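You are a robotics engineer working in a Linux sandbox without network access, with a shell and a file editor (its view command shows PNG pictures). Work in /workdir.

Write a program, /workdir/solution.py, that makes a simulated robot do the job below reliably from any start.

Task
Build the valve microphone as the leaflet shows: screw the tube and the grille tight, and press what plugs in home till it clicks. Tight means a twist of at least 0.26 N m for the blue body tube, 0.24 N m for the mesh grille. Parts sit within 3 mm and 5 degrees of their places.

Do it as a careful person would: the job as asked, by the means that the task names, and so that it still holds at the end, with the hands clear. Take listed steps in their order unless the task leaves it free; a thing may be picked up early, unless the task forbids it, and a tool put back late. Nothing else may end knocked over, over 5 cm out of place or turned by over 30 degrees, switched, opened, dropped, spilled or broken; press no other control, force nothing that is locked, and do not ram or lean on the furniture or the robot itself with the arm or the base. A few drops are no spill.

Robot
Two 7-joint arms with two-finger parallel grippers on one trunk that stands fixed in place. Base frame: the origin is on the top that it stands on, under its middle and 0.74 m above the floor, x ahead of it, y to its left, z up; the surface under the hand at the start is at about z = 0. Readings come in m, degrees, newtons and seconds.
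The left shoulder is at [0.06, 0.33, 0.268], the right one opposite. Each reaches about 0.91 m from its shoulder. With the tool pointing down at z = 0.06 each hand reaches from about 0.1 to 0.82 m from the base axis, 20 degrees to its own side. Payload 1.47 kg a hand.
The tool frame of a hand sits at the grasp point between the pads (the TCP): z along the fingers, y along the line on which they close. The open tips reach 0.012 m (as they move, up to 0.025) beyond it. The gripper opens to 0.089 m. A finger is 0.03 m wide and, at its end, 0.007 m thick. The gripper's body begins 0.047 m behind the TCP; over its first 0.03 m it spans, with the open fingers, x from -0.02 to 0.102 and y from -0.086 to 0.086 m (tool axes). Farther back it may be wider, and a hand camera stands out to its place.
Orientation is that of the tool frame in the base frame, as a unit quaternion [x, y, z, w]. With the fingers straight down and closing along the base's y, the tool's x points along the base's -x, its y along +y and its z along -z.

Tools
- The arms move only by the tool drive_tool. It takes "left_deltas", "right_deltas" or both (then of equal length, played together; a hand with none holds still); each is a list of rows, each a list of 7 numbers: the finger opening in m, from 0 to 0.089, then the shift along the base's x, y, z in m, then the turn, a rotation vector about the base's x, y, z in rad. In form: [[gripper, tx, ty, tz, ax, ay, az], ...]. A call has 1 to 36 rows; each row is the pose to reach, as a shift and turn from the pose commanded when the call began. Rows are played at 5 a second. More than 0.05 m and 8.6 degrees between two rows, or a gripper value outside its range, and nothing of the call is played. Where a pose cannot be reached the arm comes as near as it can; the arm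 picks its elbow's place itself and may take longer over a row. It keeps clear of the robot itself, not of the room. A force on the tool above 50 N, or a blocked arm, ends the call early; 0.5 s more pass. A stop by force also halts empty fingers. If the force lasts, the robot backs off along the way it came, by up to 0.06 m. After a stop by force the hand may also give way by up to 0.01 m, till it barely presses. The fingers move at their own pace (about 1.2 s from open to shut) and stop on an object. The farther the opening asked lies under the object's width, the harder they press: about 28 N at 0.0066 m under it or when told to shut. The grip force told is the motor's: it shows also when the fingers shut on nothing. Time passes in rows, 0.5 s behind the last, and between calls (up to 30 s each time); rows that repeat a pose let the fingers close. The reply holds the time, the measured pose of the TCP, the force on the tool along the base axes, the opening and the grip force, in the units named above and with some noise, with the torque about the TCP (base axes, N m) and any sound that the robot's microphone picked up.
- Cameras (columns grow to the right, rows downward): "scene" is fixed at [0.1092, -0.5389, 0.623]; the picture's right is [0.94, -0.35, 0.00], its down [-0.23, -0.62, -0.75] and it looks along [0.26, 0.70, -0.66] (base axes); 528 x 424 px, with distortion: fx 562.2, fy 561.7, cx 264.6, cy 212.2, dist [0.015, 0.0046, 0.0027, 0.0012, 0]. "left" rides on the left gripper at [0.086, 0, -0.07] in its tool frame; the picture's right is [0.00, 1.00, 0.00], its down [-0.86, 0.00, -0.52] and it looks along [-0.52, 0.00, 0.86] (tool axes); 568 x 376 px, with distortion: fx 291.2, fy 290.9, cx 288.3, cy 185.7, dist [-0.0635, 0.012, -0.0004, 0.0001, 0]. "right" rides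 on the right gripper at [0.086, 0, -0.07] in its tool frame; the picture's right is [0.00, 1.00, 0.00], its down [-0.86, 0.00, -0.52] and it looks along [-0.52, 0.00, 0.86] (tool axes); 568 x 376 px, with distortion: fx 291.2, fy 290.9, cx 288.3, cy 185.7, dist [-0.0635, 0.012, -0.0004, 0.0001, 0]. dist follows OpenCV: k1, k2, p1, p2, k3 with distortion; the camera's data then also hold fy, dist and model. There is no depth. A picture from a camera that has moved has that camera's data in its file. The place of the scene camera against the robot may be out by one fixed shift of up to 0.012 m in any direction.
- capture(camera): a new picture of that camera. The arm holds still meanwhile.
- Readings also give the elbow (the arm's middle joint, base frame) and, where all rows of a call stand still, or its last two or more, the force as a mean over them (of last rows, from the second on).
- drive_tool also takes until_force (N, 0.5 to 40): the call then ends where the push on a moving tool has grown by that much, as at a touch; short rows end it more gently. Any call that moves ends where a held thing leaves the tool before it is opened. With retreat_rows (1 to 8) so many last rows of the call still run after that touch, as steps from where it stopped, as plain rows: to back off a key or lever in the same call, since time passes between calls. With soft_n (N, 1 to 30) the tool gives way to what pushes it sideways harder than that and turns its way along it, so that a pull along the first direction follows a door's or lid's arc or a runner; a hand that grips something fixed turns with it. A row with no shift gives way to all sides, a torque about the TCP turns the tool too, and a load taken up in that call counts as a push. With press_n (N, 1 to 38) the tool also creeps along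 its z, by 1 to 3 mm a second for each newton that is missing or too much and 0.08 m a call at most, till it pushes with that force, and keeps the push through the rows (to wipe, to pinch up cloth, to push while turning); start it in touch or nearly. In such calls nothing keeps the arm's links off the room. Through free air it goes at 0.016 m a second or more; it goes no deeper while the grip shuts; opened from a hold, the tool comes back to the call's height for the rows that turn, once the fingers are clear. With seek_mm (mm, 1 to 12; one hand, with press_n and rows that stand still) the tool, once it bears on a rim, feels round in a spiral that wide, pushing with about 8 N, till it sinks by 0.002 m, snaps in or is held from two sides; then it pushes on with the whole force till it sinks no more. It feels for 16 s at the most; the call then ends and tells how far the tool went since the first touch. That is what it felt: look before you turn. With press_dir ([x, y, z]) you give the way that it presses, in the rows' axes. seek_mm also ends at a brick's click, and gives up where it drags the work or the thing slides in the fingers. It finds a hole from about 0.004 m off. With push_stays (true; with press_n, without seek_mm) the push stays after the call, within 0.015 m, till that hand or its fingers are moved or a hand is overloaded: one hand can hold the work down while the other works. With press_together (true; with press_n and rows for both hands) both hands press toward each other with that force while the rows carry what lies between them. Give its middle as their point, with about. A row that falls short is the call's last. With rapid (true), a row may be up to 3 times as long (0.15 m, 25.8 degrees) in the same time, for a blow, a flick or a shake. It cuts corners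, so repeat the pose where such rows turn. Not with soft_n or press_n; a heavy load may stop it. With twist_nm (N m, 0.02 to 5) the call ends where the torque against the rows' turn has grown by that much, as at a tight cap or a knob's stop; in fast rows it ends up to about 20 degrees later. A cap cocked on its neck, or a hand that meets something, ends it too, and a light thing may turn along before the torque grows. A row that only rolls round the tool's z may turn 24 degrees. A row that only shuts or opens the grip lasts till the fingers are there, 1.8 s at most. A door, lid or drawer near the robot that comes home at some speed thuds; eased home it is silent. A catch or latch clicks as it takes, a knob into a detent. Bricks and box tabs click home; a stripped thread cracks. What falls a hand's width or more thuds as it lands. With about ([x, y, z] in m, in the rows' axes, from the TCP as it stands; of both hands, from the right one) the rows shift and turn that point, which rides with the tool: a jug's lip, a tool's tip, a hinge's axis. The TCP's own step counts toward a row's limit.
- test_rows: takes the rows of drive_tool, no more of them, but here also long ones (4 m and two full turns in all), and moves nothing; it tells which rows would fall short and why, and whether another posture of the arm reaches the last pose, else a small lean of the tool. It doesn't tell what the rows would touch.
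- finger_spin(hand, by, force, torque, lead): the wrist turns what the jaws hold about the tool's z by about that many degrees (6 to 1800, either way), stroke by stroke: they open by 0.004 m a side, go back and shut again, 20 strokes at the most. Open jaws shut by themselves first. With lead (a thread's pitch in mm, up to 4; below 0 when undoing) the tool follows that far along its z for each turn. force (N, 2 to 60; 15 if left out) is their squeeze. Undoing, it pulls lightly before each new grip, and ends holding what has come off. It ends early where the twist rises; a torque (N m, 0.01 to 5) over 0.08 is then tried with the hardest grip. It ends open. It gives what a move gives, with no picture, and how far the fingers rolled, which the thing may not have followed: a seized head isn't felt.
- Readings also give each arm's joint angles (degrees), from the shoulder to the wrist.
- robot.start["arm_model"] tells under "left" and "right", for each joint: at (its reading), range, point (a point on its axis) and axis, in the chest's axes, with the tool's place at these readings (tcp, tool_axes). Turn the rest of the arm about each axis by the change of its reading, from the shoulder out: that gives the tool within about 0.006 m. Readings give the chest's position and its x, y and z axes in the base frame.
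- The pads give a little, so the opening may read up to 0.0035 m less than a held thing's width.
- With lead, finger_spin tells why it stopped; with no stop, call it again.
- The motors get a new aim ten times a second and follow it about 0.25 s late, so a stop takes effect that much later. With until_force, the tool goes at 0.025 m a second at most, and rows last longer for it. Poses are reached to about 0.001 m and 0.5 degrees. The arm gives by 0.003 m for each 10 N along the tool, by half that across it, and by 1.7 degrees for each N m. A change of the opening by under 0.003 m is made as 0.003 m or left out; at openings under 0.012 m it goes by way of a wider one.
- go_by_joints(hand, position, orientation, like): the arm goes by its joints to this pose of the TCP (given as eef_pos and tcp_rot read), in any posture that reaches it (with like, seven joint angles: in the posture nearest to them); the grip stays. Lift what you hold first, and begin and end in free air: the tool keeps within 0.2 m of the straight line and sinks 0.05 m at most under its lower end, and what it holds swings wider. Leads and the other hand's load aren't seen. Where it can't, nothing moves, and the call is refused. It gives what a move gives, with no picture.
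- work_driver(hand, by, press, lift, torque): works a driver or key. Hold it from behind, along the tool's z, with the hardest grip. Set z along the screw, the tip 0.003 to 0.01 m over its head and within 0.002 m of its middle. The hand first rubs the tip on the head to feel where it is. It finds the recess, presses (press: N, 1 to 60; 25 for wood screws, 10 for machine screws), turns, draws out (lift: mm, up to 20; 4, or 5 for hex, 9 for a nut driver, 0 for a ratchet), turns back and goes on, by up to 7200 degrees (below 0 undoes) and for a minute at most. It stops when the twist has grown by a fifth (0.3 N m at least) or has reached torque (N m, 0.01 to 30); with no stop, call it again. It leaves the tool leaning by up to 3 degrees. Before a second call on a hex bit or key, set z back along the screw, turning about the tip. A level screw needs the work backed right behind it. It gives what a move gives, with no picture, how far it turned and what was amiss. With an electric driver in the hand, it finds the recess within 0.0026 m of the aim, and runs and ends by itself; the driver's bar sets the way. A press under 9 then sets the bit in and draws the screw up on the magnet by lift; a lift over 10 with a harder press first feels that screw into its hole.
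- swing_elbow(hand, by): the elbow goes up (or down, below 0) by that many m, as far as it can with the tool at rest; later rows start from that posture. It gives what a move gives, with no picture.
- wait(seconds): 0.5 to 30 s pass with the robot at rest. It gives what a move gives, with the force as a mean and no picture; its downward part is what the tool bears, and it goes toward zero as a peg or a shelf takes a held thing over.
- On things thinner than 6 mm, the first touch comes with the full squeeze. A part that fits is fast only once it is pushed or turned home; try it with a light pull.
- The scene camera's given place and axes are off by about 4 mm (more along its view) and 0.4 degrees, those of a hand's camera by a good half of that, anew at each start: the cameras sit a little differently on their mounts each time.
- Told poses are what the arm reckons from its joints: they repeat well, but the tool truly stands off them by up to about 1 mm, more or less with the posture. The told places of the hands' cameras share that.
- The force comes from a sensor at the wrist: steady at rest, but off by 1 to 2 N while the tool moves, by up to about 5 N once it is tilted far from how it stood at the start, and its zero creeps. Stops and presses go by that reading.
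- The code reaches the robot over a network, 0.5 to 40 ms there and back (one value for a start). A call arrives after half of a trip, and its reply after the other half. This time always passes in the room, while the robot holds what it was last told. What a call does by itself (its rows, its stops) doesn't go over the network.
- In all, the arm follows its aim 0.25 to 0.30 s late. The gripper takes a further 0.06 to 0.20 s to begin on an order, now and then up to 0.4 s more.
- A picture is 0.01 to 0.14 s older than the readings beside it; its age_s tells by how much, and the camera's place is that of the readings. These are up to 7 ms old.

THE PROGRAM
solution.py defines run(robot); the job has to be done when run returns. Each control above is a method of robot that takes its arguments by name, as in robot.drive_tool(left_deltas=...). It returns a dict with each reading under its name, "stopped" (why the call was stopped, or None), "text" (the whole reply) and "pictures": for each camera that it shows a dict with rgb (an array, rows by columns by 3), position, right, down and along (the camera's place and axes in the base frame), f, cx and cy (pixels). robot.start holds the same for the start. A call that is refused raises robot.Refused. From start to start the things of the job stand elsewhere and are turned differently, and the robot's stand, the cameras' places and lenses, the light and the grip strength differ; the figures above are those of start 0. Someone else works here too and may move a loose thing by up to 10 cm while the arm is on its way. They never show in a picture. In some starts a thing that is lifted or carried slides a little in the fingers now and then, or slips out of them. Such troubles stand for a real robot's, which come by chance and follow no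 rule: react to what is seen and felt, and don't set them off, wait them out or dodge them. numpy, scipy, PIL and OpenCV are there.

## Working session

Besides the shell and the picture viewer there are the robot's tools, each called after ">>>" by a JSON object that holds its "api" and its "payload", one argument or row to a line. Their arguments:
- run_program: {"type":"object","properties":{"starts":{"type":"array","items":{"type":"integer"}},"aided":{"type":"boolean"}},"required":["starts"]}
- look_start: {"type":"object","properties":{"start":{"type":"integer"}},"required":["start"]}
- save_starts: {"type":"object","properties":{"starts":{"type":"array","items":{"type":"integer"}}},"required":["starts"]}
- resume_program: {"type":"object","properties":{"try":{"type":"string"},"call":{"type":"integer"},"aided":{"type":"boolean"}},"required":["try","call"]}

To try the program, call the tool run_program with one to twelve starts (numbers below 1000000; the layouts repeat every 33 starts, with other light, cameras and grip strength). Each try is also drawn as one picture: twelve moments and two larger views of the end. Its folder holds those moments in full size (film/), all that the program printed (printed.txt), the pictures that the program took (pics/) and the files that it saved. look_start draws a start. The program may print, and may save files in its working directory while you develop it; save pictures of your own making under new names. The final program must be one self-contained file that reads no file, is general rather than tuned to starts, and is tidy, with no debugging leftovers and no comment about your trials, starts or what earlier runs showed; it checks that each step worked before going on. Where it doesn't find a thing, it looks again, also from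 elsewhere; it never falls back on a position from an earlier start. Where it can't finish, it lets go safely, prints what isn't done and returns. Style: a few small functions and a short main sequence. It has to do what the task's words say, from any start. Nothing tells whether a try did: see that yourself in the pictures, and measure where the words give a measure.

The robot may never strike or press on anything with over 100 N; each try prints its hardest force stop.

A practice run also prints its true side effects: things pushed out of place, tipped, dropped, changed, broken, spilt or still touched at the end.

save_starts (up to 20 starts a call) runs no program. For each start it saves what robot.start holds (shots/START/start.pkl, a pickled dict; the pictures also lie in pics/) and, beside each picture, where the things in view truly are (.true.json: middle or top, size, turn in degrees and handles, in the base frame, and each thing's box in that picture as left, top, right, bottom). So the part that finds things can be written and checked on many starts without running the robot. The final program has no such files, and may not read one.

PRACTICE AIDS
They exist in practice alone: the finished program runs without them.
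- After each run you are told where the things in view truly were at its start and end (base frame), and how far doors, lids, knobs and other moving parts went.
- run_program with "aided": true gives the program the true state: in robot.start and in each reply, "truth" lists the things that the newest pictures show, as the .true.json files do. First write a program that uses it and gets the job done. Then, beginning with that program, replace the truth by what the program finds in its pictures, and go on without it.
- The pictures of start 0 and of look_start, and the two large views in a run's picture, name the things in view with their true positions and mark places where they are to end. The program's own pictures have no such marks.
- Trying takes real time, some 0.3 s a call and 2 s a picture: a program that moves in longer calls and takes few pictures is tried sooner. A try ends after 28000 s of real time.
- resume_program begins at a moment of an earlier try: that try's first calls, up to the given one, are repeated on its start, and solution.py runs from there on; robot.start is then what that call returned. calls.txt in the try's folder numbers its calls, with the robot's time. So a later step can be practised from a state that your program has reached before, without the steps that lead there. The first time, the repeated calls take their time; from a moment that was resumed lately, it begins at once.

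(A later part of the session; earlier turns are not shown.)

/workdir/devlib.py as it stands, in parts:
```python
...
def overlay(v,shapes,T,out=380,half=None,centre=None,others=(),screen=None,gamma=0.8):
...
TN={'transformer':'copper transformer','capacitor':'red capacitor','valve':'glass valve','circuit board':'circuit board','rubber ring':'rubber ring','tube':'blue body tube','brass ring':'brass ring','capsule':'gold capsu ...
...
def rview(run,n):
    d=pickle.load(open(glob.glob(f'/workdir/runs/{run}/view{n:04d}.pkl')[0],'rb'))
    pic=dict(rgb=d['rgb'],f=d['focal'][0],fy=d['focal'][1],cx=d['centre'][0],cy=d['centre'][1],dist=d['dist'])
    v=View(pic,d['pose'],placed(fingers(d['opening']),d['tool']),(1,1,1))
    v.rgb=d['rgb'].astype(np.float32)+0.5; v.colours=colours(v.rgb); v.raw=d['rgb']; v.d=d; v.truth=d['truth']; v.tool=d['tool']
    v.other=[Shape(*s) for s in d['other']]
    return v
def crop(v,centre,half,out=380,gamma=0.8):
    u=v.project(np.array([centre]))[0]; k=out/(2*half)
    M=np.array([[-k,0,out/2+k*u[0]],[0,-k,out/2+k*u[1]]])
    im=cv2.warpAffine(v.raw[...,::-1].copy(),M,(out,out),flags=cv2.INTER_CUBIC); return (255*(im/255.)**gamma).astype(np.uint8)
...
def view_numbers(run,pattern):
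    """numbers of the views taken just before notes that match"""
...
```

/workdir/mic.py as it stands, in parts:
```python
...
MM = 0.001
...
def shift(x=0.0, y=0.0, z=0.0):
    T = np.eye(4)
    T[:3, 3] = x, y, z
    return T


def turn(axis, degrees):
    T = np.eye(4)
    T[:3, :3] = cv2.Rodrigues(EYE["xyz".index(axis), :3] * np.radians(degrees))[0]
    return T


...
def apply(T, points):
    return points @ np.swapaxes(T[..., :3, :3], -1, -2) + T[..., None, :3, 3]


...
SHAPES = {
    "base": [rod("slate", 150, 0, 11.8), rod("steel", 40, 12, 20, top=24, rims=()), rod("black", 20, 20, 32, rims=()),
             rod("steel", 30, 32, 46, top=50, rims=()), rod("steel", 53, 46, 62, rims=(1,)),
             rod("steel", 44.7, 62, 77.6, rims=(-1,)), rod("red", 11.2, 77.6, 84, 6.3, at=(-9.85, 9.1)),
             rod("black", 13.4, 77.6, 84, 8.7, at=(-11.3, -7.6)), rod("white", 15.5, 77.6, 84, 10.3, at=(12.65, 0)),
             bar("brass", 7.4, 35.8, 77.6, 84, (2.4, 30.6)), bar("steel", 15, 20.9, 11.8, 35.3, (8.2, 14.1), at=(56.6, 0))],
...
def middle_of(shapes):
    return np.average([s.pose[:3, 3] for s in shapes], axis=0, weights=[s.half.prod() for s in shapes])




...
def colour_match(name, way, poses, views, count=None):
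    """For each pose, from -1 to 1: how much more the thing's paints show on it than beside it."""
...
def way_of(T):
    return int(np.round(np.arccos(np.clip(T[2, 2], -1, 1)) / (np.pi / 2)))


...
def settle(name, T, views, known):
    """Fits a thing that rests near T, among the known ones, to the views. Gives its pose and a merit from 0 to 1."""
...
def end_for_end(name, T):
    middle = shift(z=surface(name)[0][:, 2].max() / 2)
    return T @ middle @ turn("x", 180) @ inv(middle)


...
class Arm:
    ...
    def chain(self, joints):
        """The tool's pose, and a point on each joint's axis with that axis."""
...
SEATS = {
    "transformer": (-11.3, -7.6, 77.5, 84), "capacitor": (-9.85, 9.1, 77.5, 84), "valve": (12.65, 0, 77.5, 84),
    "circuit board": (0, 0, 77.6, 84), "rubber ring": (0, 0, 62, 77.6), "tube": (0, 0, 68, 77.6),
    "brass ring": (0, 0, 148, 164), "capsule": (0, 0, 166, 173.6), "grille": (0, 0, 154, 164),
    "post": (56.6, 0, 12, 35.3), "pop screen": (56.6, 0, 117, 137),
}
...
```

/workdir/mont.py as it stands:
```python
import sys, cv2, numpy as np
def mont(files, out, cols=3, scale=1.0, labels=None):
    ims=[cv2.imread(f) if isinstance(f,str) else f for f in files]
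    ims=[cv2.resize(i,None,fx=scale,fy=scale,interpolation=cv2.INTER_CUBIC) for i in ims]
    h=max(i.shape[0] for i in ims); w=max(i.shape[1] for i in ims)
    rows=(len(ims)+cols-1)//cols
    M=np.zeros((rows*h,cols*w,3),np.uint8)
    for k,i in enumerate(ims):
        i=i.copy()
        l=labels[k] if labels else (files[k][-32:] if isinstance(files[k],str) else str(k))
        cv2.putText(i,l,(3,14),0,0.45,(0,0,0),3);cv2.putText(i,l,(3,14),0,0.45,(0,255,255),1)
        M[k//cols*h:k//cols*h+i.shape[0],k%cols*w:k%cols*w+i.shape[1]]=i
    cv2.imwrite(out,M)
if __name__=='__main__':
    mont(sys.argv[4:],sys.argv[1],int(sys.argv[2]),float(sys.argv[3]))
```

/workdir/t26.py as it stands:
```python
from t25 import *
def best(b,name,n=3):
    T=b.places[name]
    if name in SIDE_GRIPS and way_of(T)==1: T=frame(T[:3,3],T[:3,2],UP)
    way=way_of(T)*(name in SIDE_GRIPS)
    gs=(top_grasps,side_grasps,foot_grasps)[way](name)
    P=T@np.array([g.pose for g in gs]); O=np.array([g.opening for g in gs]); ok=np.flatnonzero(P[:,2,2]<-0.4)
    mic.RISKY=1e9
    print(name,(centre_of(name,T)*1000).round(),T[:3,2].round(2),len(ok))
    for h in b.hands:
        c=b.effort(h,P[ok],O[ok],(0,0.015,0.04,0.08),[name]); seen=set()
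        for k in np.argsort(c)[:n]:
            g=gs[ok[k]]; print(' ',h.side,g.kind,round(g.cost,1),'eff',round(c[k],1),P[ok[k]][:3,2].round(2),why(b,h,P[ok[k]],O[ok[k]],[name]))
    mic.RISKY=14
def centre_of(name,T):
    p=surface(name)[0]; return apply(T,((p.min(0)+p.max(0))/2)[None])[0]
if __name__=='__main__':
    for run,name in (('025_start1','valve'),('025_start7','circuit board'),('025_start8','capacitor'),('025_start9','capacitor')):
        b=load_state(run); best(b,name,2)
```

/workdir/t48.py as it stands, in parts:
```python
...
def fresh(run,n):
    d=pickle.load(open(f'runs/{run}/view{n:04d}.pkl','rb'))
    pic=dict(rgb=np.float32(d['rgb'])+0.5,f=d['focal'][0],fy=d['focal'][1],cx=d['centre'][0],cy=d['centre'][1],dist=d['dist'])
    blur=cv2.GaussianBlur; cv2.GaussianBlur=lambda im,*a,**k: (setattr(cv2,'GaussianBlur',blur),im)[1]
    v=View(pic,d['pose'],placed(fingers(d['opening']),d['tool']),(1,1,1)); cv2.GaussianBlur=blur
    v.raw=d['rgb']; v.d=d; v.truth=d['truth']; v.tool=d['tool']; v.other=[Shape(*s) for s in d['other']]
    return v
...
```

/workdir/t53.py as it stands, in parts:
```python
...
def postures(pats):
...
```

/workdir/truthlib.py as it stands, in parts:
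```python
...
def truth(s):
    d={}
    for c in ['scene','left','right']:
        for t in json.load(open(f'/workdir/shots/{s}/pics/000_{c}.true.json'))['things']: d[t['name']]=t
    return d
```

```bash
cd /workdir; cat tr.py | head -30; cat tidy.sh; grep -v "^  #" runs/034_start14/log.txt | awk '/DONE grille/,0' | grep -v "^route\|^found" | ./tidy.sh 260 | head -60
```

```text
"""tr.py RUN [lines before] [regex] [max count] [width]: context before each trouble"""
import sys,re,glob
a=sys.argv[1:]+[None]*5
n=int(a[1] or 8); pat=a[2] or 'TROUBLE'; mx=int(a[3] or 9); w=int(a[4] or 170)
def tidy(l):
    l=re.sub(r' M=\[[^]]*\]| t=[\d.]+|drive_tool |_deltas|np\.float64|hand=|: the commanded.*|; the commanded.*|\(the readings[^)]*\)','',l); l=re.sub(r'(\d)\.(?=[\s\]])',r'\1',l); l=re.sub(r'\[\s+','[',l)
    return re.sub(r'\s+',' ',l)[:w]
for f in sorted(glob.glob(f'runs/{a[0]}/log.txt')):
    L=[l for l in open(f).read().split('\n') if not re.search(r' capture | wait seconds=0.5|^fitting|MOVED (yel|cas|sta|grey)',l)]
    last=-1; c=0
    for i,l in enumerate(L):
        if re.search(pat,l) and c<mx:
            c+=1; print('-----',f.split('/')[1])
            for k in L[max(i-n,last+1):i+1]: print(tidy(k))
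            last=i
#!/bin/bash
grep -vE "capture|wait sec|^route|^fitting|CHECKP" | sed -E 's/np.float64//g; s/ +/ /g; s/ M=\[[^]]*\]//; s/ t=[0-9.]+//; s/drive_tool //; s/_deltas//; s/\[ /[/g; s/\. / /g; s/\.\]/]/g; s/hand=//; s/go_by_joints/GO/; s/until_force/uf/; s/the force on the tool changed.*/FORCE/' | cut -c1-${1:-170}
DONE grille c=[248.4 -37.5 187.9] tilt=0.4 TRUE [250 -36 191] tilt=0 yaw=129.0
to screw grille 0.52 [1.11 1.18 0.12] c=[249.5 -36.3 188 ] tilt=0.4 TRUE [250 -36 191] tilt=0 yaw=129.0
spun grille c=[249.5 -36.3 188 ] tilt=0.4 TRUE [250 -37 189] tilt=0 yaw=104.0
base c=[250.3 -35.7 43 ] tilt=0.4 TRUE [250 -37 42] tilt=0 yaw=-28.0
choices post ('left', (5.87), 2.17, (7.8, 45), 8) ('right', (4.02), 2.33, (7.8, 60), 8)
vantage right 9.42 [-0.02 -0.03 0.2 ] 1.00
looked for post 0.42 c=[371.7 -296.5 71.2] tilt=0.3 TRUE [370 -297 72] tilt=0 yaw=-90.0
choices post ('left', (5.85), 2.17, (7.8, 45), 8) ('right', (4.01), 2.33, (7.8, 60), 8)
seen post 0.69 0.66 2 c=[371.2 -296.4 70.8] tilt=0.2 c=[370.8 -295.9 70.8] tilt=0.3 TRUE [370 -297 72] tilt=0 yaw=-90.0
choices post ('right', (4.03), 2.33, (7.8, 60), 8)
seen post 0.67 0.71 3 c=[371.1 -296.4 70.7] tilt=0.2 c=[370.9 -296.1 71 ] tilt=0.3 TRUE [370 -297 72] tilt=0 yaw=-90.0
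in hand post 0.55 c=[371.2 -296 103.5] tilt=1.3 c=[370.8 -296.8 104 ] tilt=0.2 0.17 TRUE [370 -297 105] tilt=0 yaw=-89.0
seat post [1.22 100 ]
vantage left 3.20 [0.21 0.04 0.1 ] 0.00
in hand post 0.40 c=[224 -86.6 109.3] tilt=0.8 c=[224.8 -87.1 109.9] tilt=0.5 0.25 TRUE [223 -87 111] tilt=1 yaw=154.0
relate post [0.48 0.51 0.32 0.55] [-0.16 -0.02 -0.25] [-0 -0.06 -0.01] [2.06 -0.67 -0.19] [0.1 -0.08 -0.38] [0.3 -0.29 -0.53] c=[224.2 -86.7 109.3] tilt=0.8 TRUE [223 -87 111] tilt=1 yaw=154.0
in hand post 0.41 c=[225.2 -86.2 104 ] tilt=0.2 c=[225.8 -86.5 104.4] tilt=0.4 0.30 TRUE [224 -87 106] tilt=0 yaw=153.0
relate post [0.48 0.52 0.38 0.56] [-0.74 0.01 -0.45] [0 -0.81 -0.02] [0.38 -0.25 0.09] [0.08 -0.08 -0.08] [0.58 -0.18 -0.35] c=[225.9 -86.6 103.6] tilt=0.9 TRUE [224 -87 106] tilt=0 yaw=153.0
entered post 19.04 c=[226.2 -86.4 94.2] tilt=0.5 TRUE [225 -87 97] tilt=1 yaw=152.0
sought post 0 59 19.04 c=[226.2 -86.4 94.2] tilt=0.5 TRUE [225 -87 97] tilt=1 yaw=152.0
pressed post 10.09 -0.13 c=[226.4 -86.9 75.1] tilt=0.7 TRUE [225 -87 78] tilt=1 yaw=151.0
TROUBLE the post did not click home
seat post [5.22 100 ]
vantage left 4.07 [0.22 0.04 0.19] 0.00
in hand post 0.39 c=[226 -87.8 110 ] tilt=0.9 c=[225.8 -88 110.7] tilt=0.5 0.36 TRUE [224 -88 113] tilt=1 yaw=153.0
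relate post [0.47 0.51 0.27 0.58] [-0.06 0.06 0.02] [-0.02 -0.01 -0.04] [0.3 -0.23 0.38] [-0.01 -0.06 0.67] [1.22 -0.03 -0.04] c=[226 -87.7 109.9] tilt=1.0 TRUE [224 -88 113] tilt=1 yaw=153.0
in hand post 0.42 c=[225.8 -87.2 104.4] tilt=0.5 c=[225.6 -87.3 105.1] tilt=0.3 0.36 TRUE [224 -88 108] tilt=2 yaw=153.0
relate post [0.5 0.48 0.3 0.59] [-0.09 0.04 -0.05] [0 -0.09 0.04] [0.09 -0.09 0.03] [0.02 -0.02 0.59] [1.47 -0.19 -0.03] c=[225.9 -87.2 104.4] tilt=0.5 TRUE [224 -88 108] tilt=2 yaw=153.0
entered post 18.59 c=[226.1 -87.3 94.3] tilt=0.5 TRUE [224 -88 99] tilt=2 yaw=153.0
sought post 0 59 18.59 c=[226.1 -87.3 94.3] tilt=0.5 TRUE [224 -88 99] tilt=2 yaw=153.0
pressed post 29.79 5.28 c=[228 -89.4 81 ] tilt=0.7 TRUE [226 -90 98] tilt=2 yaw=152.0
TROUBLE the post did not click home
put down post 0.11 [0.41 0.02 0.12] 0.10
choices post ('left', (5.39), 2.17, (7.8, -45), 8) ('right', (5.54), 2.17, (7.8, -45), 8)
vantage left 9.90 [0.13 -0.02 0.15] 1.00
looked for post 0.21 c=[284.2 21.1 7.1] tilt=77.6 TRUE [421 -2 63] tilt=0 yaw=-73.0
TROUBLE the post is not where it was
TROUBLE no hand reaches the post
```

```bash
cd /workdir && export OMP_NUM_THREADS=1 OPENBLAS_NUM_THREADS=1 && grep -h "entered post\|pressed post\|sought post" runs/034*/log.txt runs/033*/log.txt | ./tidy.sh 150; cat > t58.py <<'EOF'
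from devlib import *
import sys
# t58 RUN REGEX [k] [half]: own and watcher views before a note, with the load's and base's outlines
run,pat=sys.argv[1:3]; k=int(sys.argv[3]) if len(sys.argv)>3 else 0; half=float(sys.argv[4]) if len(sys.argv)>4 else 50
ns,l=view_numbers(run,pat)[k]; print(ns,l[:200]); ims=[]
for n in ns[-2:]:
    v=rview(run,n); d=v.d; print(n,d['side'],list(d.keys()))
    name=[x for x in SEATS if x in l][0]; c=np.array(v.truth['microphone base']['centre']) if 'microphone base' in v.truth else d['places']['base'][:3,3]
    p=apply(d['places']['base'],np.array([[*SEATS[name][:2],SEATS[name][3]+8]])*MM)[0]
    ims.append(crop(v,p,half,560)); print(v.truth.get(TN[name]))
cv2.imwrite('v/a.png',np.hstack(ims))
EOF
python t58.py 034_start14 "relate post" 1 40
```

```text
entered post 3.82 c=[283.7 156.6 78.2] tilt=0.4 TRUE [284 157 78] tilt=0 yaw=-111.0
sought post 0 59 3.82 c=[283.7 156.6 78.2] tilt=0.4 TRUE [284 157 78] tilt=0 yaw=-111.0
pressed post 14.93 2.62 c=[283.5 156 77 ] tilt=0.4 TRUE [284 156 77] tilt=0 yaw=-111.0
entered post 21.69 c=[362.5 8.6 97.7] tilt=0.2 TRUE [362 8 98] tilt=0 yaw=180.0
sought post 6 55 19.78 c=[361.7 8.7 95.8] tilt=0.3 TRUE [361 8 96] tilt=0 yaw=180.0
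pressed post 14.55 0.81 c=[361 6.2 76.8] tilt=1.8 TRUE [361 7 77] tilt=1 yaw=179.0
entered post 4.06 c=[271.1 88.1 78.1] tilt=0.2 TRUE [270 87 78] tilt=0 yaw=179.0
sought post 0 59 4.06 c=[271.1 88.1 78.1] tilt=0.2 TRUE [270 87 78] tilt=0 yaw=179.0
pressed post 15.42 2.67 c=[270.9 87.2 76.7] tilt=0.3 TRUE [270 86 77] tilt=0 yaw=179.0
entered post 19.04 c=[226.2 -86.4 94.2] tilt=0.5 TRUE [225 -87 97] tilt=1 yaw=152.0
sought post 0 59 19.04 c=[226.2 -86.4 94.2] tilt=0.5 TRUE [225 -87 97] tilt=1 yaw=152.0
pressed post 10.09 -0.13 c=[226.4 -86.9 75.1] tilt=0.7 TRUE [225 -87 78] tilt=1 yaw=151.0
entered post 18.59 c=[226.1 -87.3 94.3] tilt=0.5 TRUE [224 -88 99] tilt=2 yaw=153.0
sought post 0 59 18.59 c=[226.1 -87.3 94.3] tilt=0.5 TRUE [224 -88 99] tilt=2 yaw=153.0
pressed post 29.79 5.28 c=[228 -89.4 81 ] tilt=0.7 TRUE [226 -90 98] tilt=2 yaw=152.0
entered post 3.84 c=[218.3 -131.3 78.6] tilt=0.5 TRUE [217 -131 78] tilt=0 yaw=84.0
sought post 0 59 3.84 c=[218.3 -131.3 78.6] tilt=0.5 TRUE [217 -131 78] tilt=0 yaw=84.0
pressed post 14.03 2.23 c=[218.5 -132 77 ] tilt=0.2 TRUE [217 -132 77] tilt=0 yaw=84.0
entered post 3.57 c=[190.9 -96.5 78.2] tilt=0.3 TRUE [191 -96 78] tilt=0 yaw=143.0
sought post 0 59 3.57 c=[190.9 -96.5 78.2] tilt=0.3 TRUE [191 -96 78] tilt=0 yaw=143.0
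pressed post 12.83 2.32 c=[190.5 -96.2 76.9] tilt=0.2 TRUE [191 -96 77] tilt=0 yaw=143.0
entered post 3.44 c=[310.6 25.7 78.1] tilt=0.7 TRUE [311 26 78] tilt=1 yaw=-63.0
sought post 0 59 3.44 c=[310.6 25.7 78.1] tilt=0.7 TRUE [311 26 78] tilt=1 yaw=-63.0
pressed post 13.64 2.16 c=[310.9 25.8 76.8] tilt=0.5 TRUE [311 25 77] tilt=0 yaw=-63.0
entered post 22.67 c=[365.6 6.3 98.2] tilt=0.2 TRUE [365 8 99] tilt=3 yaw=-178.0
entered post 23.93 c=[365.8 6 100.9] tilt=0.2 TRUE [365 12 99] tilt=1 yaw=-179.0
entered post 13.83 c=[189.4 224.1 88.7] tilt=0.3 TRUE [190 226 99] tilt=3 yaw=83.0
sought post 0 59 13.83 c=[189.4 224.1 88.7] tilt=0.3 TRUE [190 226 99] tilt=3 yaw=83.0
pressed post 27.02 -5.75 c=[185.3 204.8 69.1] tilt=1.4 TRUE [187 213 96] tilt=14 yaw=83.0
entered post 21.38 c=[192.4 -96.5 96.4] tilt=0.1 TRUE [192 -96 97] tilt=1 yaw=145.0
sought post 4 58 20.20 c=[192 -96.9 95.2] tilt=0.1 TRUE [192 -96 96] tilt=0 yaw=145.0
pressed post 10.21 2.07 c=[192.6 -96.5 77.1] tilt=0.9 TRUE [192 -95 78] tilt=1 yaw=145.0
entered post 22.27 c=[191 -96.3 96.5] tilt=0.2 TRUE [189 -95 98] tilt=2 yaw=145.0
entered post 21.17 c=[334 -55.7 96.4] tilt=0.6 TRUE [334 -56 97] tilt=1 yaw=-85.0
sought post 2 59 19.97 c=[334.1 -55.7 95.2] tilt=0.7 TRUE [334 -56 96] tilt=1 yaw=-84.0
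pressed post 14.38 0.71 c=[331.5 -56.2 76 ] tilt=0.8 TRUE [333 -56 77] tilt=1 yaw=-85.0
[989, 993, 995] relate post [0.48 0.52 0.38 0.56] [-0.74  0.01 -0.45] [ 0.   -0.81 -0.02] [ 0.38 -0.25  0.09] [ 0.08 -0.08 -0.08] [ 0.58 -0.18 -0.35] c=[225.9 -86.6 103.6] tilt=0.9 TRUE [224. -87. 106.] tilt=0 yaw=15
993 right ['rgb', 'pose', 'side', 'tool', 'opening', 'load', 'held', 'other', 'places', 'truth', 'mount', 'cast', 'focal', 'centre', 'dist']
{'name': 'metal post', 'centre': [0.224, -0.087, 0.106], 'size': [0.014, 0.008, 0.125], 'yaw': 153.0, 'tilt': 0, 'foot_top_z': [0.044, 0.169]}
995 left ['rgb', 'pose', 'side', 'tool', 'opening', 'load', 'held', 'other', 'places', 'truth', 'mount', 'cast', 'focal', 'centre', 'dist']
{'name': 'metal post', 'centre': [0.224, -0.087, 0.106], 'size': [0.014, 0.008, 0.125], 'yaw': 153.0, 'tilt': 0, 'foot_top_z': [0.044, 0.169]}
```

View /workdir/v/a.png

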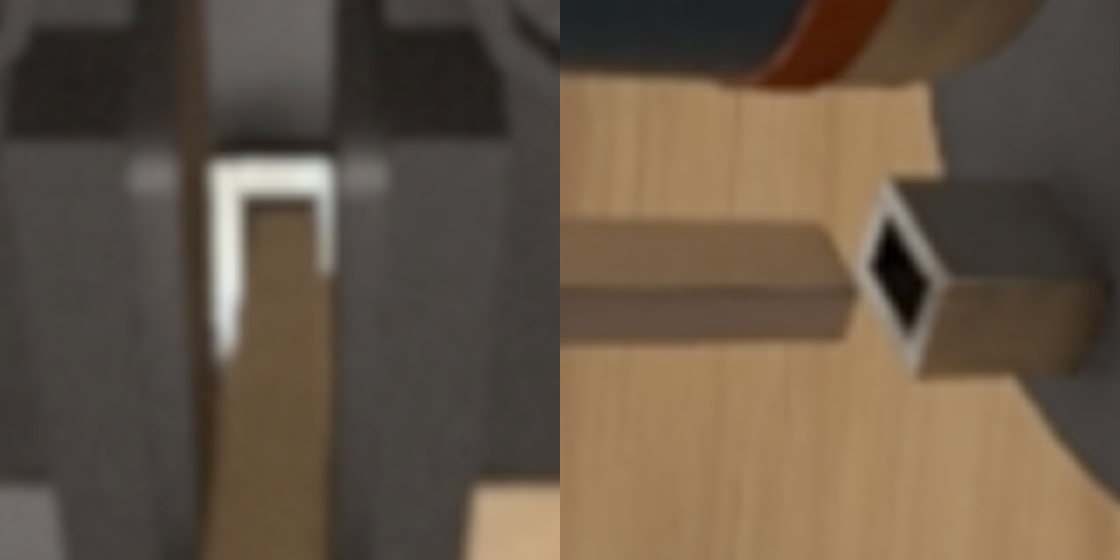

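```bash
cd /workdir && grep -v "^  #" runs/034_start19/log.txt | grep -v "^route\|^found [^bt]\|^found b[er]\|^found tu" | ./tidy.sh 230 | head -42
```

```text
found base 0.65 c=[245.3 216.8 41.9] tilt=0.0 TRUE [245 218 42] tilt=0 yaw=-95.0
found transformer 0.64 c=[291.2 543.6 9.4] tilt=64.7 TRUE [290 541 12] tilt=116 yaw=99.0
choices transformer ('left', (3.31), 2.5, (13.9, -66), 14)
vantage left 1.43 [0.03 -0.01 0.2 ] 0.00
looked for transformer 0.54 c=[289 546.7 9.4] tilt=64.2 TRUE [290 541 12] tilt=116 yaw=99.0
choices transformer ('left', (6.21), 2.88, (13.9, -78), 14)
seen transformer 0.47 0.52 2 c=[289.1 546.8 9.4] tilt=64.5 c=[289.5 546.7 9.3] tilt=66.6 TRUE [290 541 12] tilt=116 yaw=99.0
choices transformer ('left', (5.89), 2.88, (13.9, -78), 14)
seen transformer 0.44 0.52 3 c=[289.3 547 9.6] tilt=66.3 c=[289.4 547.1 9.6] tilt=66.1 TRUE [290 541 12] tilt=116 yaw=99.0
in hand transformer 0.30 c=[287.5 552.4 39.2] tilt=68.5 c=[287.3 552.5 39 ] tilt=66.3 0.33 TRUE [289 547 42] tilt=117 yaw=97.0
hand over transformer 0.02 (13.9, 0) 1.74 [0.34 0.2 0.07]
in hand transformer 0.39 c=[330.1 176.9 66.4] tilt=39.7 c=[330.1 177 66.4] tilt=40.0 0.24 TRUE [329 174 71] tilt=145 yaw=59.0
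sight load [0.42 0.72 0.49 0.71 0.42] [-1.53 0.11 1.25] [-0.01 -1.62 0.07] [0.45 0.31 0.15]
in hand transformer 0.51 c=[330.3 175.6 66.1] tilt=36.7 c=[329.8 175.4 66.5] tilt=38.1 -0.07 TRUE [329 174 71] tilt=145 yaw=59.0
seat transformer [0 0 0]
vantage left 3.33 [0.18 -0.1 0.1 ] 0.00
in hand transformer 0.47 c=[257.5 223 109.7] tilt=3.0 c=[257.4 223.2 109.8] tilt=0.1 0.20 TRUE [257 223 115] tilt=178 yaw=-127.0
relate transformer [0.54 0.67 0.5 0.46] [-0.53 0.04 1.13] [-0.09 0.69 -0 ] [-0.09 0.63 -0.55] [-0.12 0.29 0.06] [1.04 -0.47 -0.41] c=[257.2 222.6 108.5] tilt=2.3 TRUE [257 223 115] tilt=178 yaw=-127.0
in hand transformer 0.47 c=[256.9 224.8 103.6] tilt=0.4 c=[256.8 224.4 102.9] tilt=0.5 0.22 TRUE [256 224 109] tilt=175 yaw=-126.0
relate transformer [0.51 0.66 0.53 0.45] [-0.55 -0.02 0.79] [0.05 0.18 0 ] [0.33 -0.42 -0.18] [-0.04 0.19 0.1 ] [1.02 -0.73 -0.42] c=[256.6 224.4 102.8] tilt=0.5 TRUE [256 224 109] tilt=175 yaw=-126.0
entered transformer 1.20 c=[257.1 223.7 92.1] tilt=0.6 TRUE [256 224 99] tilt=176 yaw=-126.0
sought transformer 0 59 1.20 c=[257.1 223.7 92.1] tilt=0.6 TRUE [256 224 99] tilt=176 yaw=-126.0
pressed transformer 19.64 -5.09 c=[255.9 221.8 85.8] tilt=0.4 TRUE [256 223 98] tilt=180 yaw=-126.0
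TROUBLE the transformer did not click home
found base 0.68 c=[245.6 217.5 42 ] tilt=0.0 TRUE [245 218 42] tilt=0 yaw=-95.0
seat transformer [0 0 0]
vantage left 1.80 [0.17 0.03 0.04] 0.00
in hand transformer 0.45 c=[257.9 225.3 117.6] tilt=0.7 c=[258 223.8 110.3] tilt=0.2 0.15 TRUE [257 225 123] tilt=179 yaw=92.0
relate transformer [0.5 0.74 0.38 0.39] [-0.19 -0.07 0.49] [-0.04 0.9 -0 ] [-1.08 -0.52 -0.37] [0.41 -0.05 -0.2 ] [1.75 0.47 0.04] c=[258 225.5 117.1] tilt=0.2 TRUE [257 225 123] tilt=179 yaw=92.0
in hand transformer 0.41 c=[257.4 224.5 104.7] tilt=1.0 c=[257.2 225.1 104.1] tilt=0.5 0.11 TRUE [257 225 110] tilt=179 yaw=91.0
relate transformer [0.51 0.67 0.38 0.37] [-0.39 -0.03 0.79] [-0.03 0.69 -0 ] [0.23 0.13 -0.26] [0.17 0.02 -0.11] [1.64 0.5 -0.34] c=[257.4 224.8 103.9] tilt=0.5 TRUE [257 225 110] tilt=179 yaw=91.0
entered transformer 1.23 c=[257.2 224.9 92 ] tilt=0.7 TRUE [256 225 99] tilt=178 yaw=92.0
sought transformer 0 59 1.23 c=[257.2 224.9 92 ] tilt=0.7 TRUE [256 225 99] tilt=178 yaw=92.0
pressed transformer 23.61 -5.38 c=[256.8 222.9 85.4] tilt=1.1 TRUE [256 224 98] tilt=180 yaw=92.0
TROUBLE the transformer did not click home
put down transformer 0.51 [0.42 0.16 0.05] 0.08
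found base 0.65 c=[244.9 216.5 42.2] tilt=0.0 TRUE [245 218 42] tilt=0 yaw=-95.0
found transformer 0.46 c=[419.9 158.6 14.1] tilt=0.9 TRUE [420 161 15] tilt=180 yaw=91.0
choices transformer ('left', (2.04), 1.5, (13.9, -14), 14) ('right', (0.66), 0.0, (13.9, 0), 14)
vantage right 1.43 [0.05 0.06 0.18] 0.00
looked for transformer 0.50 c=[423.2 163.4 14.6] tilt=18.0 TRUE [420 161 15] tilt=180 yaw=91.0
choices transformer ('left', (2.0), 1.5, (13.9, -14), 14) ('right', (2.18), 1.5, (13.9, 14), 14)
```

```bash
cd /workdir && export OMP_NUM_THREADS=1 OPENBLAS_NUM_THREADS=1 && cat > t59.py <<'EOF'
from t48 import *
run,name=sys.argv[1],sys.argv[2].replace('_',' '); ims=[];ims2=[]
def flip(name,T):
    m=shift(*middle_of(SHAPES[name])); return T@m@turn('x',180)@inv(m)
for pat,k in (('looked for '+name,0),('seen '+name,0),('seen '+name,1)):
    n=view_numbers(run,pat)[k][0][-1]; v=fresh(run,n); known=v.d['places']; T=known[name]
    R=[settle(name,U,[v],known) for U in (T,end_for_end(name,T),flip(name,T))]
    print(n,[(round(m,2),round(colour_match(name,way_of(U),U[None],[v])[0],2),(centre_of(name,U)*1000).round(),round(U[2,2],2)) for U,m in R])
    c=centre_of(name,T); half=0.03/norm(v.pose[:3,3]-c)*290
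    ims.append(overlay(v,SHAPES[name],R[0][0],380,half,c)); ims2.append(overlay(v,SHAPES[name],R[2][0],380,half,c))
cv2.imwrite('v/a.png',np.vstack([np.hstack(ims),np.hstack(ims2)]))
EOF
python t59.py 034_start19 transformer | sed 's/np.float64//g; s/array//g'
```

```text
55 [((0.53), (0.67), ([289., 547.,   9.]), (0.44)), ((0.61), (0.9), ([290., 542.,  12.]), (-0.44)), ((0.61), (0.88), ([290., 541.,  12.]), (-0.46))]
60 [((0.47), (0.69), ([289., 547.,   9.]), (0.38)), ((0.66), (0.89), ([290., 541.,  12.]), (-0.44)), ((0.68), (0.91), ([290., 541.,  12.]), (-0.44))]
63 [((0.44), (0.5), ([289., 547.,  10.]), (0.4)), ((0.62), (0.71), ([290., 541.,  12.]), (-0.43)), ((0.64), (0.72), ([290., 541.,  12.]), (-0.43))]
```

View /workdir/v/a.png

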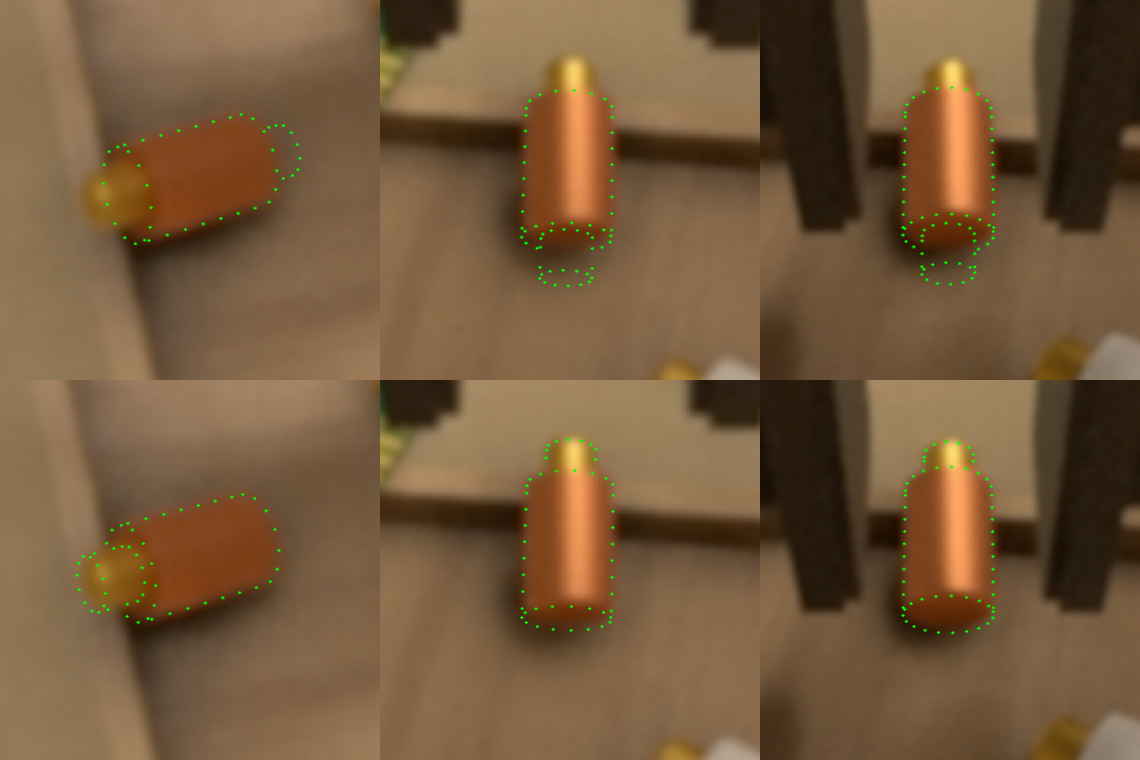

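```bash
cd /workdir && grep -v "^  #" runs/034_start20/log.txt | awk '/DONE transformer/,0' | grep -v "^route\|^found" | ./tidy.sh 210 | head -36
```

```text
DONE transformer c=[217.8 208.9 90.9] tilt=0.2 TRUE [219 209 92] tilt=0 yaw=-165.0
choices capacitor ('left', (5.28), 2.88, (10.5, -66), 10) ('right', (7.88), 3.39, (10.5, -66), 10)
vantage left 1.46 [0.11 -0.06 0.15] 0.00
looked for capacitor 0.78 c=[316 341.5 14.4] tilt=90.8 TRUE [316 341 14] tilt=90 yaw=104.0
choices capacitor ('left', (7.48), 5.01, (10.5, -66), 10) ('right', (8.3), 6.0, 'loose', 43)
seen capacitor 0.83 0.78 2 c=[316.3 340.8 14.7] tilt=91.6 c=[316.3 340.8 14.3] tilt=90.4 TRUE [316 341 14] tilt=90 yaw=104.0
choices capacitor ('left', (5.76), 2.88, (10.5, -66), 10)
seen capacitor 0.73 0.79 3 c=[316.2 340.8 14.4] tilt=91.0 c=[315.9 340.7 14.4] tilt=90.9 TRUE [316 341 14] tilt=90 yaw=104.0
in hand capacitor 0.55 c=[330.6 337.8 40.4] tilt=91.3 c=[330.6 337.5 41.2] tilt=91.0 0.25 TRUE [330 338 41] tilt=90 yaw=104.0
hand over capacitor 0.01 (10.5, -14) 1.91 [0.37 0.05 0.11]
in hand capacitor 0.36 c=[365.8 20.2 105.4] tilt=40.9 c=[366.2 20.3 106.3] tilt=39.0 0.11 TRUE [366 20 105] tilt=41 yaw=52.0
sight load [0.39 0.56 0.42 0.62 0.37] [-0.31 0.02 0.34] [-0.06 0.64 0.17] [0.27 0.38 -0.06]
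in hand capacitor 0.45 c=[366 20.2 105.5] tilt=39.3 c=[366 20.2 105.1] tilt=41.1 0.09 TRUE [365 20 105] tilt=41 yaw=52.0
seat capacitor [5.11 5.64 6.5 ]
vantage left 2.17 [0 0.14 0.03] 0.00
in hand capacitor 0.69 c=[200.6 213.3 138.5] tilt=0.6 c=[200.7 213.7 138.4] tilt=0.6 0.41 TRUE [201 214 138] tilt=1 yaw=148.0
relate capacitor [0.74 0.7 0.71 0.57] [-0.38 0.19 0.86] [0.2 0.09 -0.06] [0.34 0.77 -0.24] [0.12 0.05 0.05] [-0.73 1.06 -0.25] c=[200 213.1 137.8] tilt=0.6 TRUE [201 214 138] tilt=1 yaw=148.0
in hand capacitor 0.67 c=[202.9 213 110 ] tilt=0.3 c=[202.1 212.8 109.6] tilt=0.3 0.34 TRUE [203 213 110] tilt=1 yaw=147.0
relate capacitor [0.61 0.54 0.82 0.57] [-0.56 -0.44 0.49] [-0.02 0.17 0 ] [0.07 -0.58 0.47] [-0.05 0.14 -0.02] [-0.52 0.78 -0.07] c=[202.2 213.5 109.7] tilt=0.4 TRUE [203 213 110] tilt=1 yaw=147.0
entered capacitor 2.94 c=[202 212.4 101.1] tilt=0.2 TRUE [203 212 101] tilt=1 yaw=147.0
sought capacitor 0 59 2.94 c=[202 212.4 101.1] tilt=0.2 TRUE [203 212 101] tilt=1 yaw=147.0
pressed capacitor 34.28 1.60 c=[201.9 212.3 99.8] tilt=0.6 TRUE [202 212 100] tilt=1 yaw=147.0
TROUBLE the capacitor did not click home
TROUBLE the capacitor slipped from the fingers
choices capacitor ('left', (9.74), 6.0, 'loose', 10) ('right', (3.78), 0.44, (10.5, -90), 10)
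vantage right 1.42 [0.03 -0.01 0.2 ] 0.00
looked for capacitor 0.81 c=[469.1 -304.4 5.2] tilt=89.9 TRUE [469 -304 6] tilt=90 yaw=-153.0
choices capacitor ('left', (9.75), 6.0, 'loose', 10) ('right', (3.78), 0.44, (10.5, -90), 10)
seen capacitor 0.79 0.78 2 c=[468.8 -304.6 5.2] tilt=90.2 c=[468.5 -304.5 5.6] tilt=91.4 TRUE [469 -304 6] tilt=90 yaw=-153.0
choices capacitor ('right', (3.78), 0.44, (10.5, -90), 10)
seen capacitor 0.80 0.79 3 c=[468.6 -304.6 5.5] tilt=91.4 c=[468.5 -304.5 5.7] tilt=91.7 TRUE [469 -304 6] tilt=90 yaw=-153.0
in hand capacitor 0.43 c=[469.3 -305 36 ] tilt=91.5 c=[469.4 -305.1 35.7] tilt=91.4 0.07 TRUE [469 -305 36] tilt=90 yaw=-153.0
hand over capacitor 0.03 (10.5, -14) 2.37 [0.31 0.19 0.08]
in hand capacitor 0.46 c=[309.3 214.4 70.6] tilt=46.7 c=[309 214.3 70.4] tilt=47.3 0.04 TRUE [308 215 70] tilt=46 yaw=-37.0
sight load [0.48 0.65 0.45 0.68 0.43] [0.11 -0.09 -0.01] [0 -0.04 -0.01] [-0.7 -0.94 0.09]
in hand capacitor 0.51 c=[308.7 213.6 70.8] tilt=47.0 c=[308.7 213.3 70.6] tilt=46.6 0.11 TRUE [308 215 70] tilt=46 yaw=-37.0
```

```bash
cd /workdir && python tr.py 034_start20 9 "was stopped|met something" 2 230; python tr.py 034_start18 9 "TROUBLE" 2 230; grep -A1 "no route" runs/034*/log.txt | cut -c1-160
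```

```text
----- 034_start20
in hand circuit board 0.73 c=[374.6 487.2 37.7] tilt=93.0 c=[375 487.3 37.3] tilt=92.9 0.15 TRUE [375 488 38] tilt=93 yaw=148.0
seat circuit board [2.85 100 ]
== CHECKPOINT 504 held cpu=183
route [1.05 0.06 0 ] 55
 #505 go_by_joints left -> p=[362.5 555.8 138.3] F=[0.4 -0.1 -0.4] w=21.9 g=28.1 q=[-33 -12 2 146 -17 44 -120] dq=0 
 #506 go_by_joints left -> p=[315.7 531.1 218.5] F=[0.8 -0.1 -0.3] w=21.9 g=28.4 q=[-34 -24 -0 141 -7 68 -113] dq=1 
 #507 go_by_joints left -> p=[244.9 362.9 209.1] F=[0.7 -0.7 -0.5] w=21.9 g=27.7 q=[-42 -20 4 145 20 99 -61] dq=1 
 #508 go_by_joints left -> p=[247.7 281 339.3] F=[0.2 -1.4 -1 ] w=21.9 g=27.7 q=[-49 -15 0 149 47 131 22] dq=2 
 #509 go_by_joints left -> p=[236 263.6 280.2] F=[0.8 -0.9 -0.8] w=21.9 g=28.2 q=[-47 -4 0 156 44 124 15] dq=6 stopped (left hand): the arm was blocked (arm near the robot's body)
TROUBLE the left arm was stopped on its way
----- 034_start20
route [0.22 6.53 0 ] 127
 #555 go_by_joints left -> p=[197.8 243.8 238.4] F=[0.7 -0.9 -0.8] w=21.9 g=28.1 q=[-49 3 15 154 36 118 -8] dq=5 
 #555 REFUSED go_by_joints left [-44 2 -1 161 42 118 11]: it found no way there; nothing moved
route [0.14 8.88 0 ] 127
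 #556 go_by_joints left -> p=[204.5 241.7 241.5] F=[1.1 -1.1 -0.5] w=21.9 g=28.1 q=[-51 3 12 157 39 118 2] dq=5 
 #556 REFUSED go_by_joints left [-44 2 -1 161 42 118 11]: it found no way there; nothing moved
route [0.12 8.8 0 ] 127
 #556 REFUSED go_by_joints left [-48 2 5 159 41 118 7]: it found no way there; nothing moved
 #557 left=3x[0 9.04 0.62 -5.62 -1.04 11.29 6.82] until_force=8 -> p=[204.5 241.8 241.5] F=[0.6 -1 -0.4] w=21.9 g=27.6 stopped in row 1 (left hand): the arm was blocked (arm near the robot's body)
TROUBLE the left hand met something on its way
----- 034_start18
 #478 right=4x[0 0.26 -0.06 1.73 -0.04 -0.09 -0.04] -> p=[365.3 -139.6 170.6] F=[0.2 -0.86 -1.22] w=22.1 g=28.1 
 #479 right=4x[0 0.21 -0.04 0.39 -0 -0.04 -0.01] -> p=[365.4 -139.6 170.7] F=[0.35 -0.84 -1.39] w=22.1 g=28.4 
 #480 right=4x[0 0.24 -0.04 0.36 -0 -0.04 -0.01] -> p=[365.4 -139.7 170.8] F=[-2.01 0.92 -4.05] w=22.1 g=28.1 
 #481 right=4x[0 -0.45 0.55 -0.37 0.04 0.05 0.05] -> p=[365.5 -139.5 170.8] F=[-2.19 -1.78 -1.76] w=22.1 g=27.3 
 #482 right=3x[29.1 0 0 0 0 0 0 ] -> p=[365.5 -139.5 170.8] F=[-0.21 -0.82 -1.84] w=28.8 g=0.0 
 #483 right=8x[29.1 0 0 32.74 0 0 0 ] until_force=8 -> p=[365.7 -139.3 203.9] F=[0.1 -0.8 -2.1] w=28.8 g=0.1 
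DONE circuit board c=[357.5 -157.7 125.6] tilt=0.1 TRUE [358 -158 125] tilt=0 yaw=-23.0
no route [2.43 5.41 3.58] [[-31.2 68.5 49.9 158.6 -47.9 -49.3 -137.6]
 [-55 0 0 100 0 80 0 ]]
TROUBLE the left arm has no room for its way
----- 034_start18
no route [2.43 7.7 4.52] [[-31.2 68.5 49.9 158.6 -47.9 -49.3 -137.6]
 [-55 0 0 100 0 80 0 ]]
TROUBLE the left arm has no room for its way
runs/034_start18/log.txt:no route [2.43 5.41 3.58] [[ -31.2   68.5   49.9  158.6  -47.9  -49.3 -137.6]
runs/034_start18/log.txt- [ -55.     0.     0.   100.     0.    80.     0. ]]
--
runs/034_start18/log.txt:no route [2.43 7.7  4.52] [[ -31.2   68.5   49.9  158.6  -47.9  -49.3 -137.6]
runs/034_start18/log.txt- [ -55.     0.     0.   100.     0.    80.     0. ]]
--
runs/034_start21/log.txt:no route [2.36 3.11 3.99] [[-60.7    0.     5.7  100.1   -0.2   79.9    0.2 ]
runs/034_start21/log.txt- [ 58.92  25.43   0.99 137.45 -35.76 -37.14  51.31]]
```

```bash
cd /workdir && export OMP_NUM_THREADS=1 OPENBLAS_NUM_THREADS=1 && cat > t60.py <<'EOF'
from t53 import *
D=postures(['034','033','032','031','029']); ok=np.array([d[3] for d in D]); Q=np.array([d[2] for d in D])
ref=[k for k,d in enumerate(D) if not d[3] and 'start20' in d[0] and 100<d[2][5]<140]
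print(len(D),len(ref))
L=H['left'].arm; R=H['right'].arm
tool,P,A=L.chain(np.radians(Q)); right=np.array([d[1]=='right' for d in D])
t2,P2,A2=R.chain(np.radians(Q[right])); tool[right],P[right],A[right]=t2,P2,A2
def segdist(p,a,b):
    t=np.clip(((p-a)*(b-a)).sum(-1)/((b-a)**2).sum(-1).clip(1e-9),0,1); return norm(p-a-t[:,None]*(b-a),axis=1)
segs={'column':(P[:,0]*[1,1,0],P[:,1]),'shoulder':(P[:,1],P[:,1]),'upper':(P[:,1],P[:,2]),'sh+':(P[:,1]+.06*A[:,1],P[:,1]+.06*A[:,1]),'sh-':(P[:,1]-.06*A[:,1],P[:,1]-.06*A[:,1]),'mast':(0*P[:,0],0*P[:,0]+[0,0,.9]),'chest':(P[:,1],P[:,1]*[1,-1,1]),'foot':(P[:,0]*[1,1,0],P[:,0]*[1,1,0]+[0,0,.12])}
res=[]
for x,y,z in product((-.05,0,.05,.1),(-.09,-.045,0,.045,.09),(0,-.04,-.08,-.12,-.16,-.2,-.25)):
    p=apply(tool,np.array([[x,y,z]]))[:,0]
    for n,(a,b) in segs.items():
        d=segdist(p,a,b); res.append(((d[ok]<np.percentile(d[ref],80)).sum(),n,x,y,z,round(d[ref].min()*1000),round(d[ref].max()*1000),round(d[ok].min()*1000)))
for r in sorted(res)[:14]: print(*r)
print(np.unique(Q[ref].astype(int),axis=0))
EOF
python t60.py; grep -h "near the robot\|blocked" runs/03*/log.txt | sed 's/.*stopped//' | sort | uniq -c; python tr.py 034_start20 12 "pressed capacitor" 1 150
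```

```text
10892 20
0 column 0.05 -0.09 -0.08 71 87 86
0 column 0.05 -0.09 -0.04 72 103 87
0 column 0.05 -0.045 -0.12 120 143 132
0 column 0.05 -0.045 -0.08 116 131 130
0 column 0.1 -0.09 -0.08 74 99 89
0 sh- 0 -0.09 -0.08 35 74 67
0 sh- 0 -0.09 -0.04 18 49 50
0 sh- 0 -0.045 -0.08 69 98 98
0 shoulder 0 -0.09 -0.08 71 98 93
0 shoulder 0 -0.045 -0.08 116 138 128
0 upper 0 -0.09 -0.08 71 98 87
0 upper 0 -0.045 -0.08 116 138 128
1 column 0.05 -0.045 -0.04 116 141 122
1 sh- 0 -0.09 0 44 60 43
[[-60 -34  14 163  43 119  27]
 [-58 -36  12 158  43 119  40]
 [-58 -34  12 163  43 118  27]
 [-57 -36  11 158  43 118  41]
 [-48   2   5 159  41 118   7]
 [-45  -4  -1 162  44 122  15]
 [-45   2  -1 161  42 118  11]
 [-44   2  -1 161  42 118  11]
 [-43   2  -3 161  48 131  11]]
      1  (left hand): the arm was blocked (arm near the robot's body); the commanded pose is now the measured one
      3  in row 1 (left hand): the arm was blocked (arm near the robot's body); the commanded pose is now the measured one
      1  in row 15 (left hand): the arm was blocked (hand on something outside); the commanded pose is now the measured one
      1  in row 3 (left hand): the arm was blocked (arm near the robot's body); the commanded pose is now the measured one
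      1  in row 8 (left hand): the arm was blocked (arm near the robot's body); the commanded pose is now the measured one
----- 034_start20
 #216 right=4x[0 -0.08 -0.81 -2.04 -0.19 0.06 -0.01] -> p=[209.6 211.8 134.1] F=[-0.1 1.8 5.18] w=10.8 g=27.9 
 #217 right=4x[0 -0.37 -0.56 -1.92 -0.17 0.06 0.01] -> p=[209.8 211.8 133.6] F=[-0.68 0.33 8.47] w=10.8 g=28.0 
 #218 right=4x[0 -0.65 -0.99 -2.24 -0.23 0.09 0.03] -> p=[209.7 211.8 133.6] F=[-0.23 1.7 10.63] w=10.8 g=27.8 
 #219 right=4x[0 -0.45 -0.59 -1.94 -0.17 0.07 0.02] -> p=[209.6 211.8 133.5] F=[0.39 1.04 13.45] w=10.8 g=28.1 
 #220 right=4x[0 -0.01 -0.83 -2.04 -0.19 0.06 -0.01] -> p=[209.8 211.8 133.5] F=[-0.54 1.27 16.27] w=10.8 g=28.3 
 #221 right=4x[0 -0.62 -0.7 -2.05 -0.19 0.08 0.03] -> p=[209.7 212 133.4] F=[0.13 0.92 19.2 ] w=10.8 g=27.8 
 #222 right=4x[0 -0.17 -0.85 -2.08 -0.2 0.06 -0 ] -> p=[209.7 211.9 133.4] F=[0.51 1.97 21.41] w=10.8 g=28.0 
 #223 right=4x[0 0 -0.55 -1.85 -0.15 0.04 -0.01] -> p=[209.7 211.8 133.4] F=[-0.18 2.4 24.03] w=10.8 g=27.8 
 #224 right=4x[0 -0.46 -0.37 -1.81 -0.14 0.06 0.02] -> p=[209.7 211.9 133.3] F=[0.17 1.26 26.93] w=10.8 g=27.8 
 #225 right=4x[0 -0.17 -0.75 -2.01 -0.18 0.06 -0 ] -> p=[209.7 212 133.2] F=[-0.12 2.19 28.34] w=10.8 g=27.8 
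 #226 right=4x[0 -0.41 -0.43 -1.84 -0.15 0.06 0.02] -> p=[209.7 212 133.2] F=[0.52 1.22 31.47] w=10.8 g=27.7 
 #227 right=4x[0 0.06 -0.78 -1.99 -0.18 0.05 -0.02] -> p=[209.7 211.9 133.2] F=[-0.21 1.56 34.06] w=10.8 g=28.1 
pressed capacitor 34.28 1.60 c=[201.9 212.3 99.8] tilt=0.6 TRUE [202 212 100] tilt=1 yaw=147.0
```

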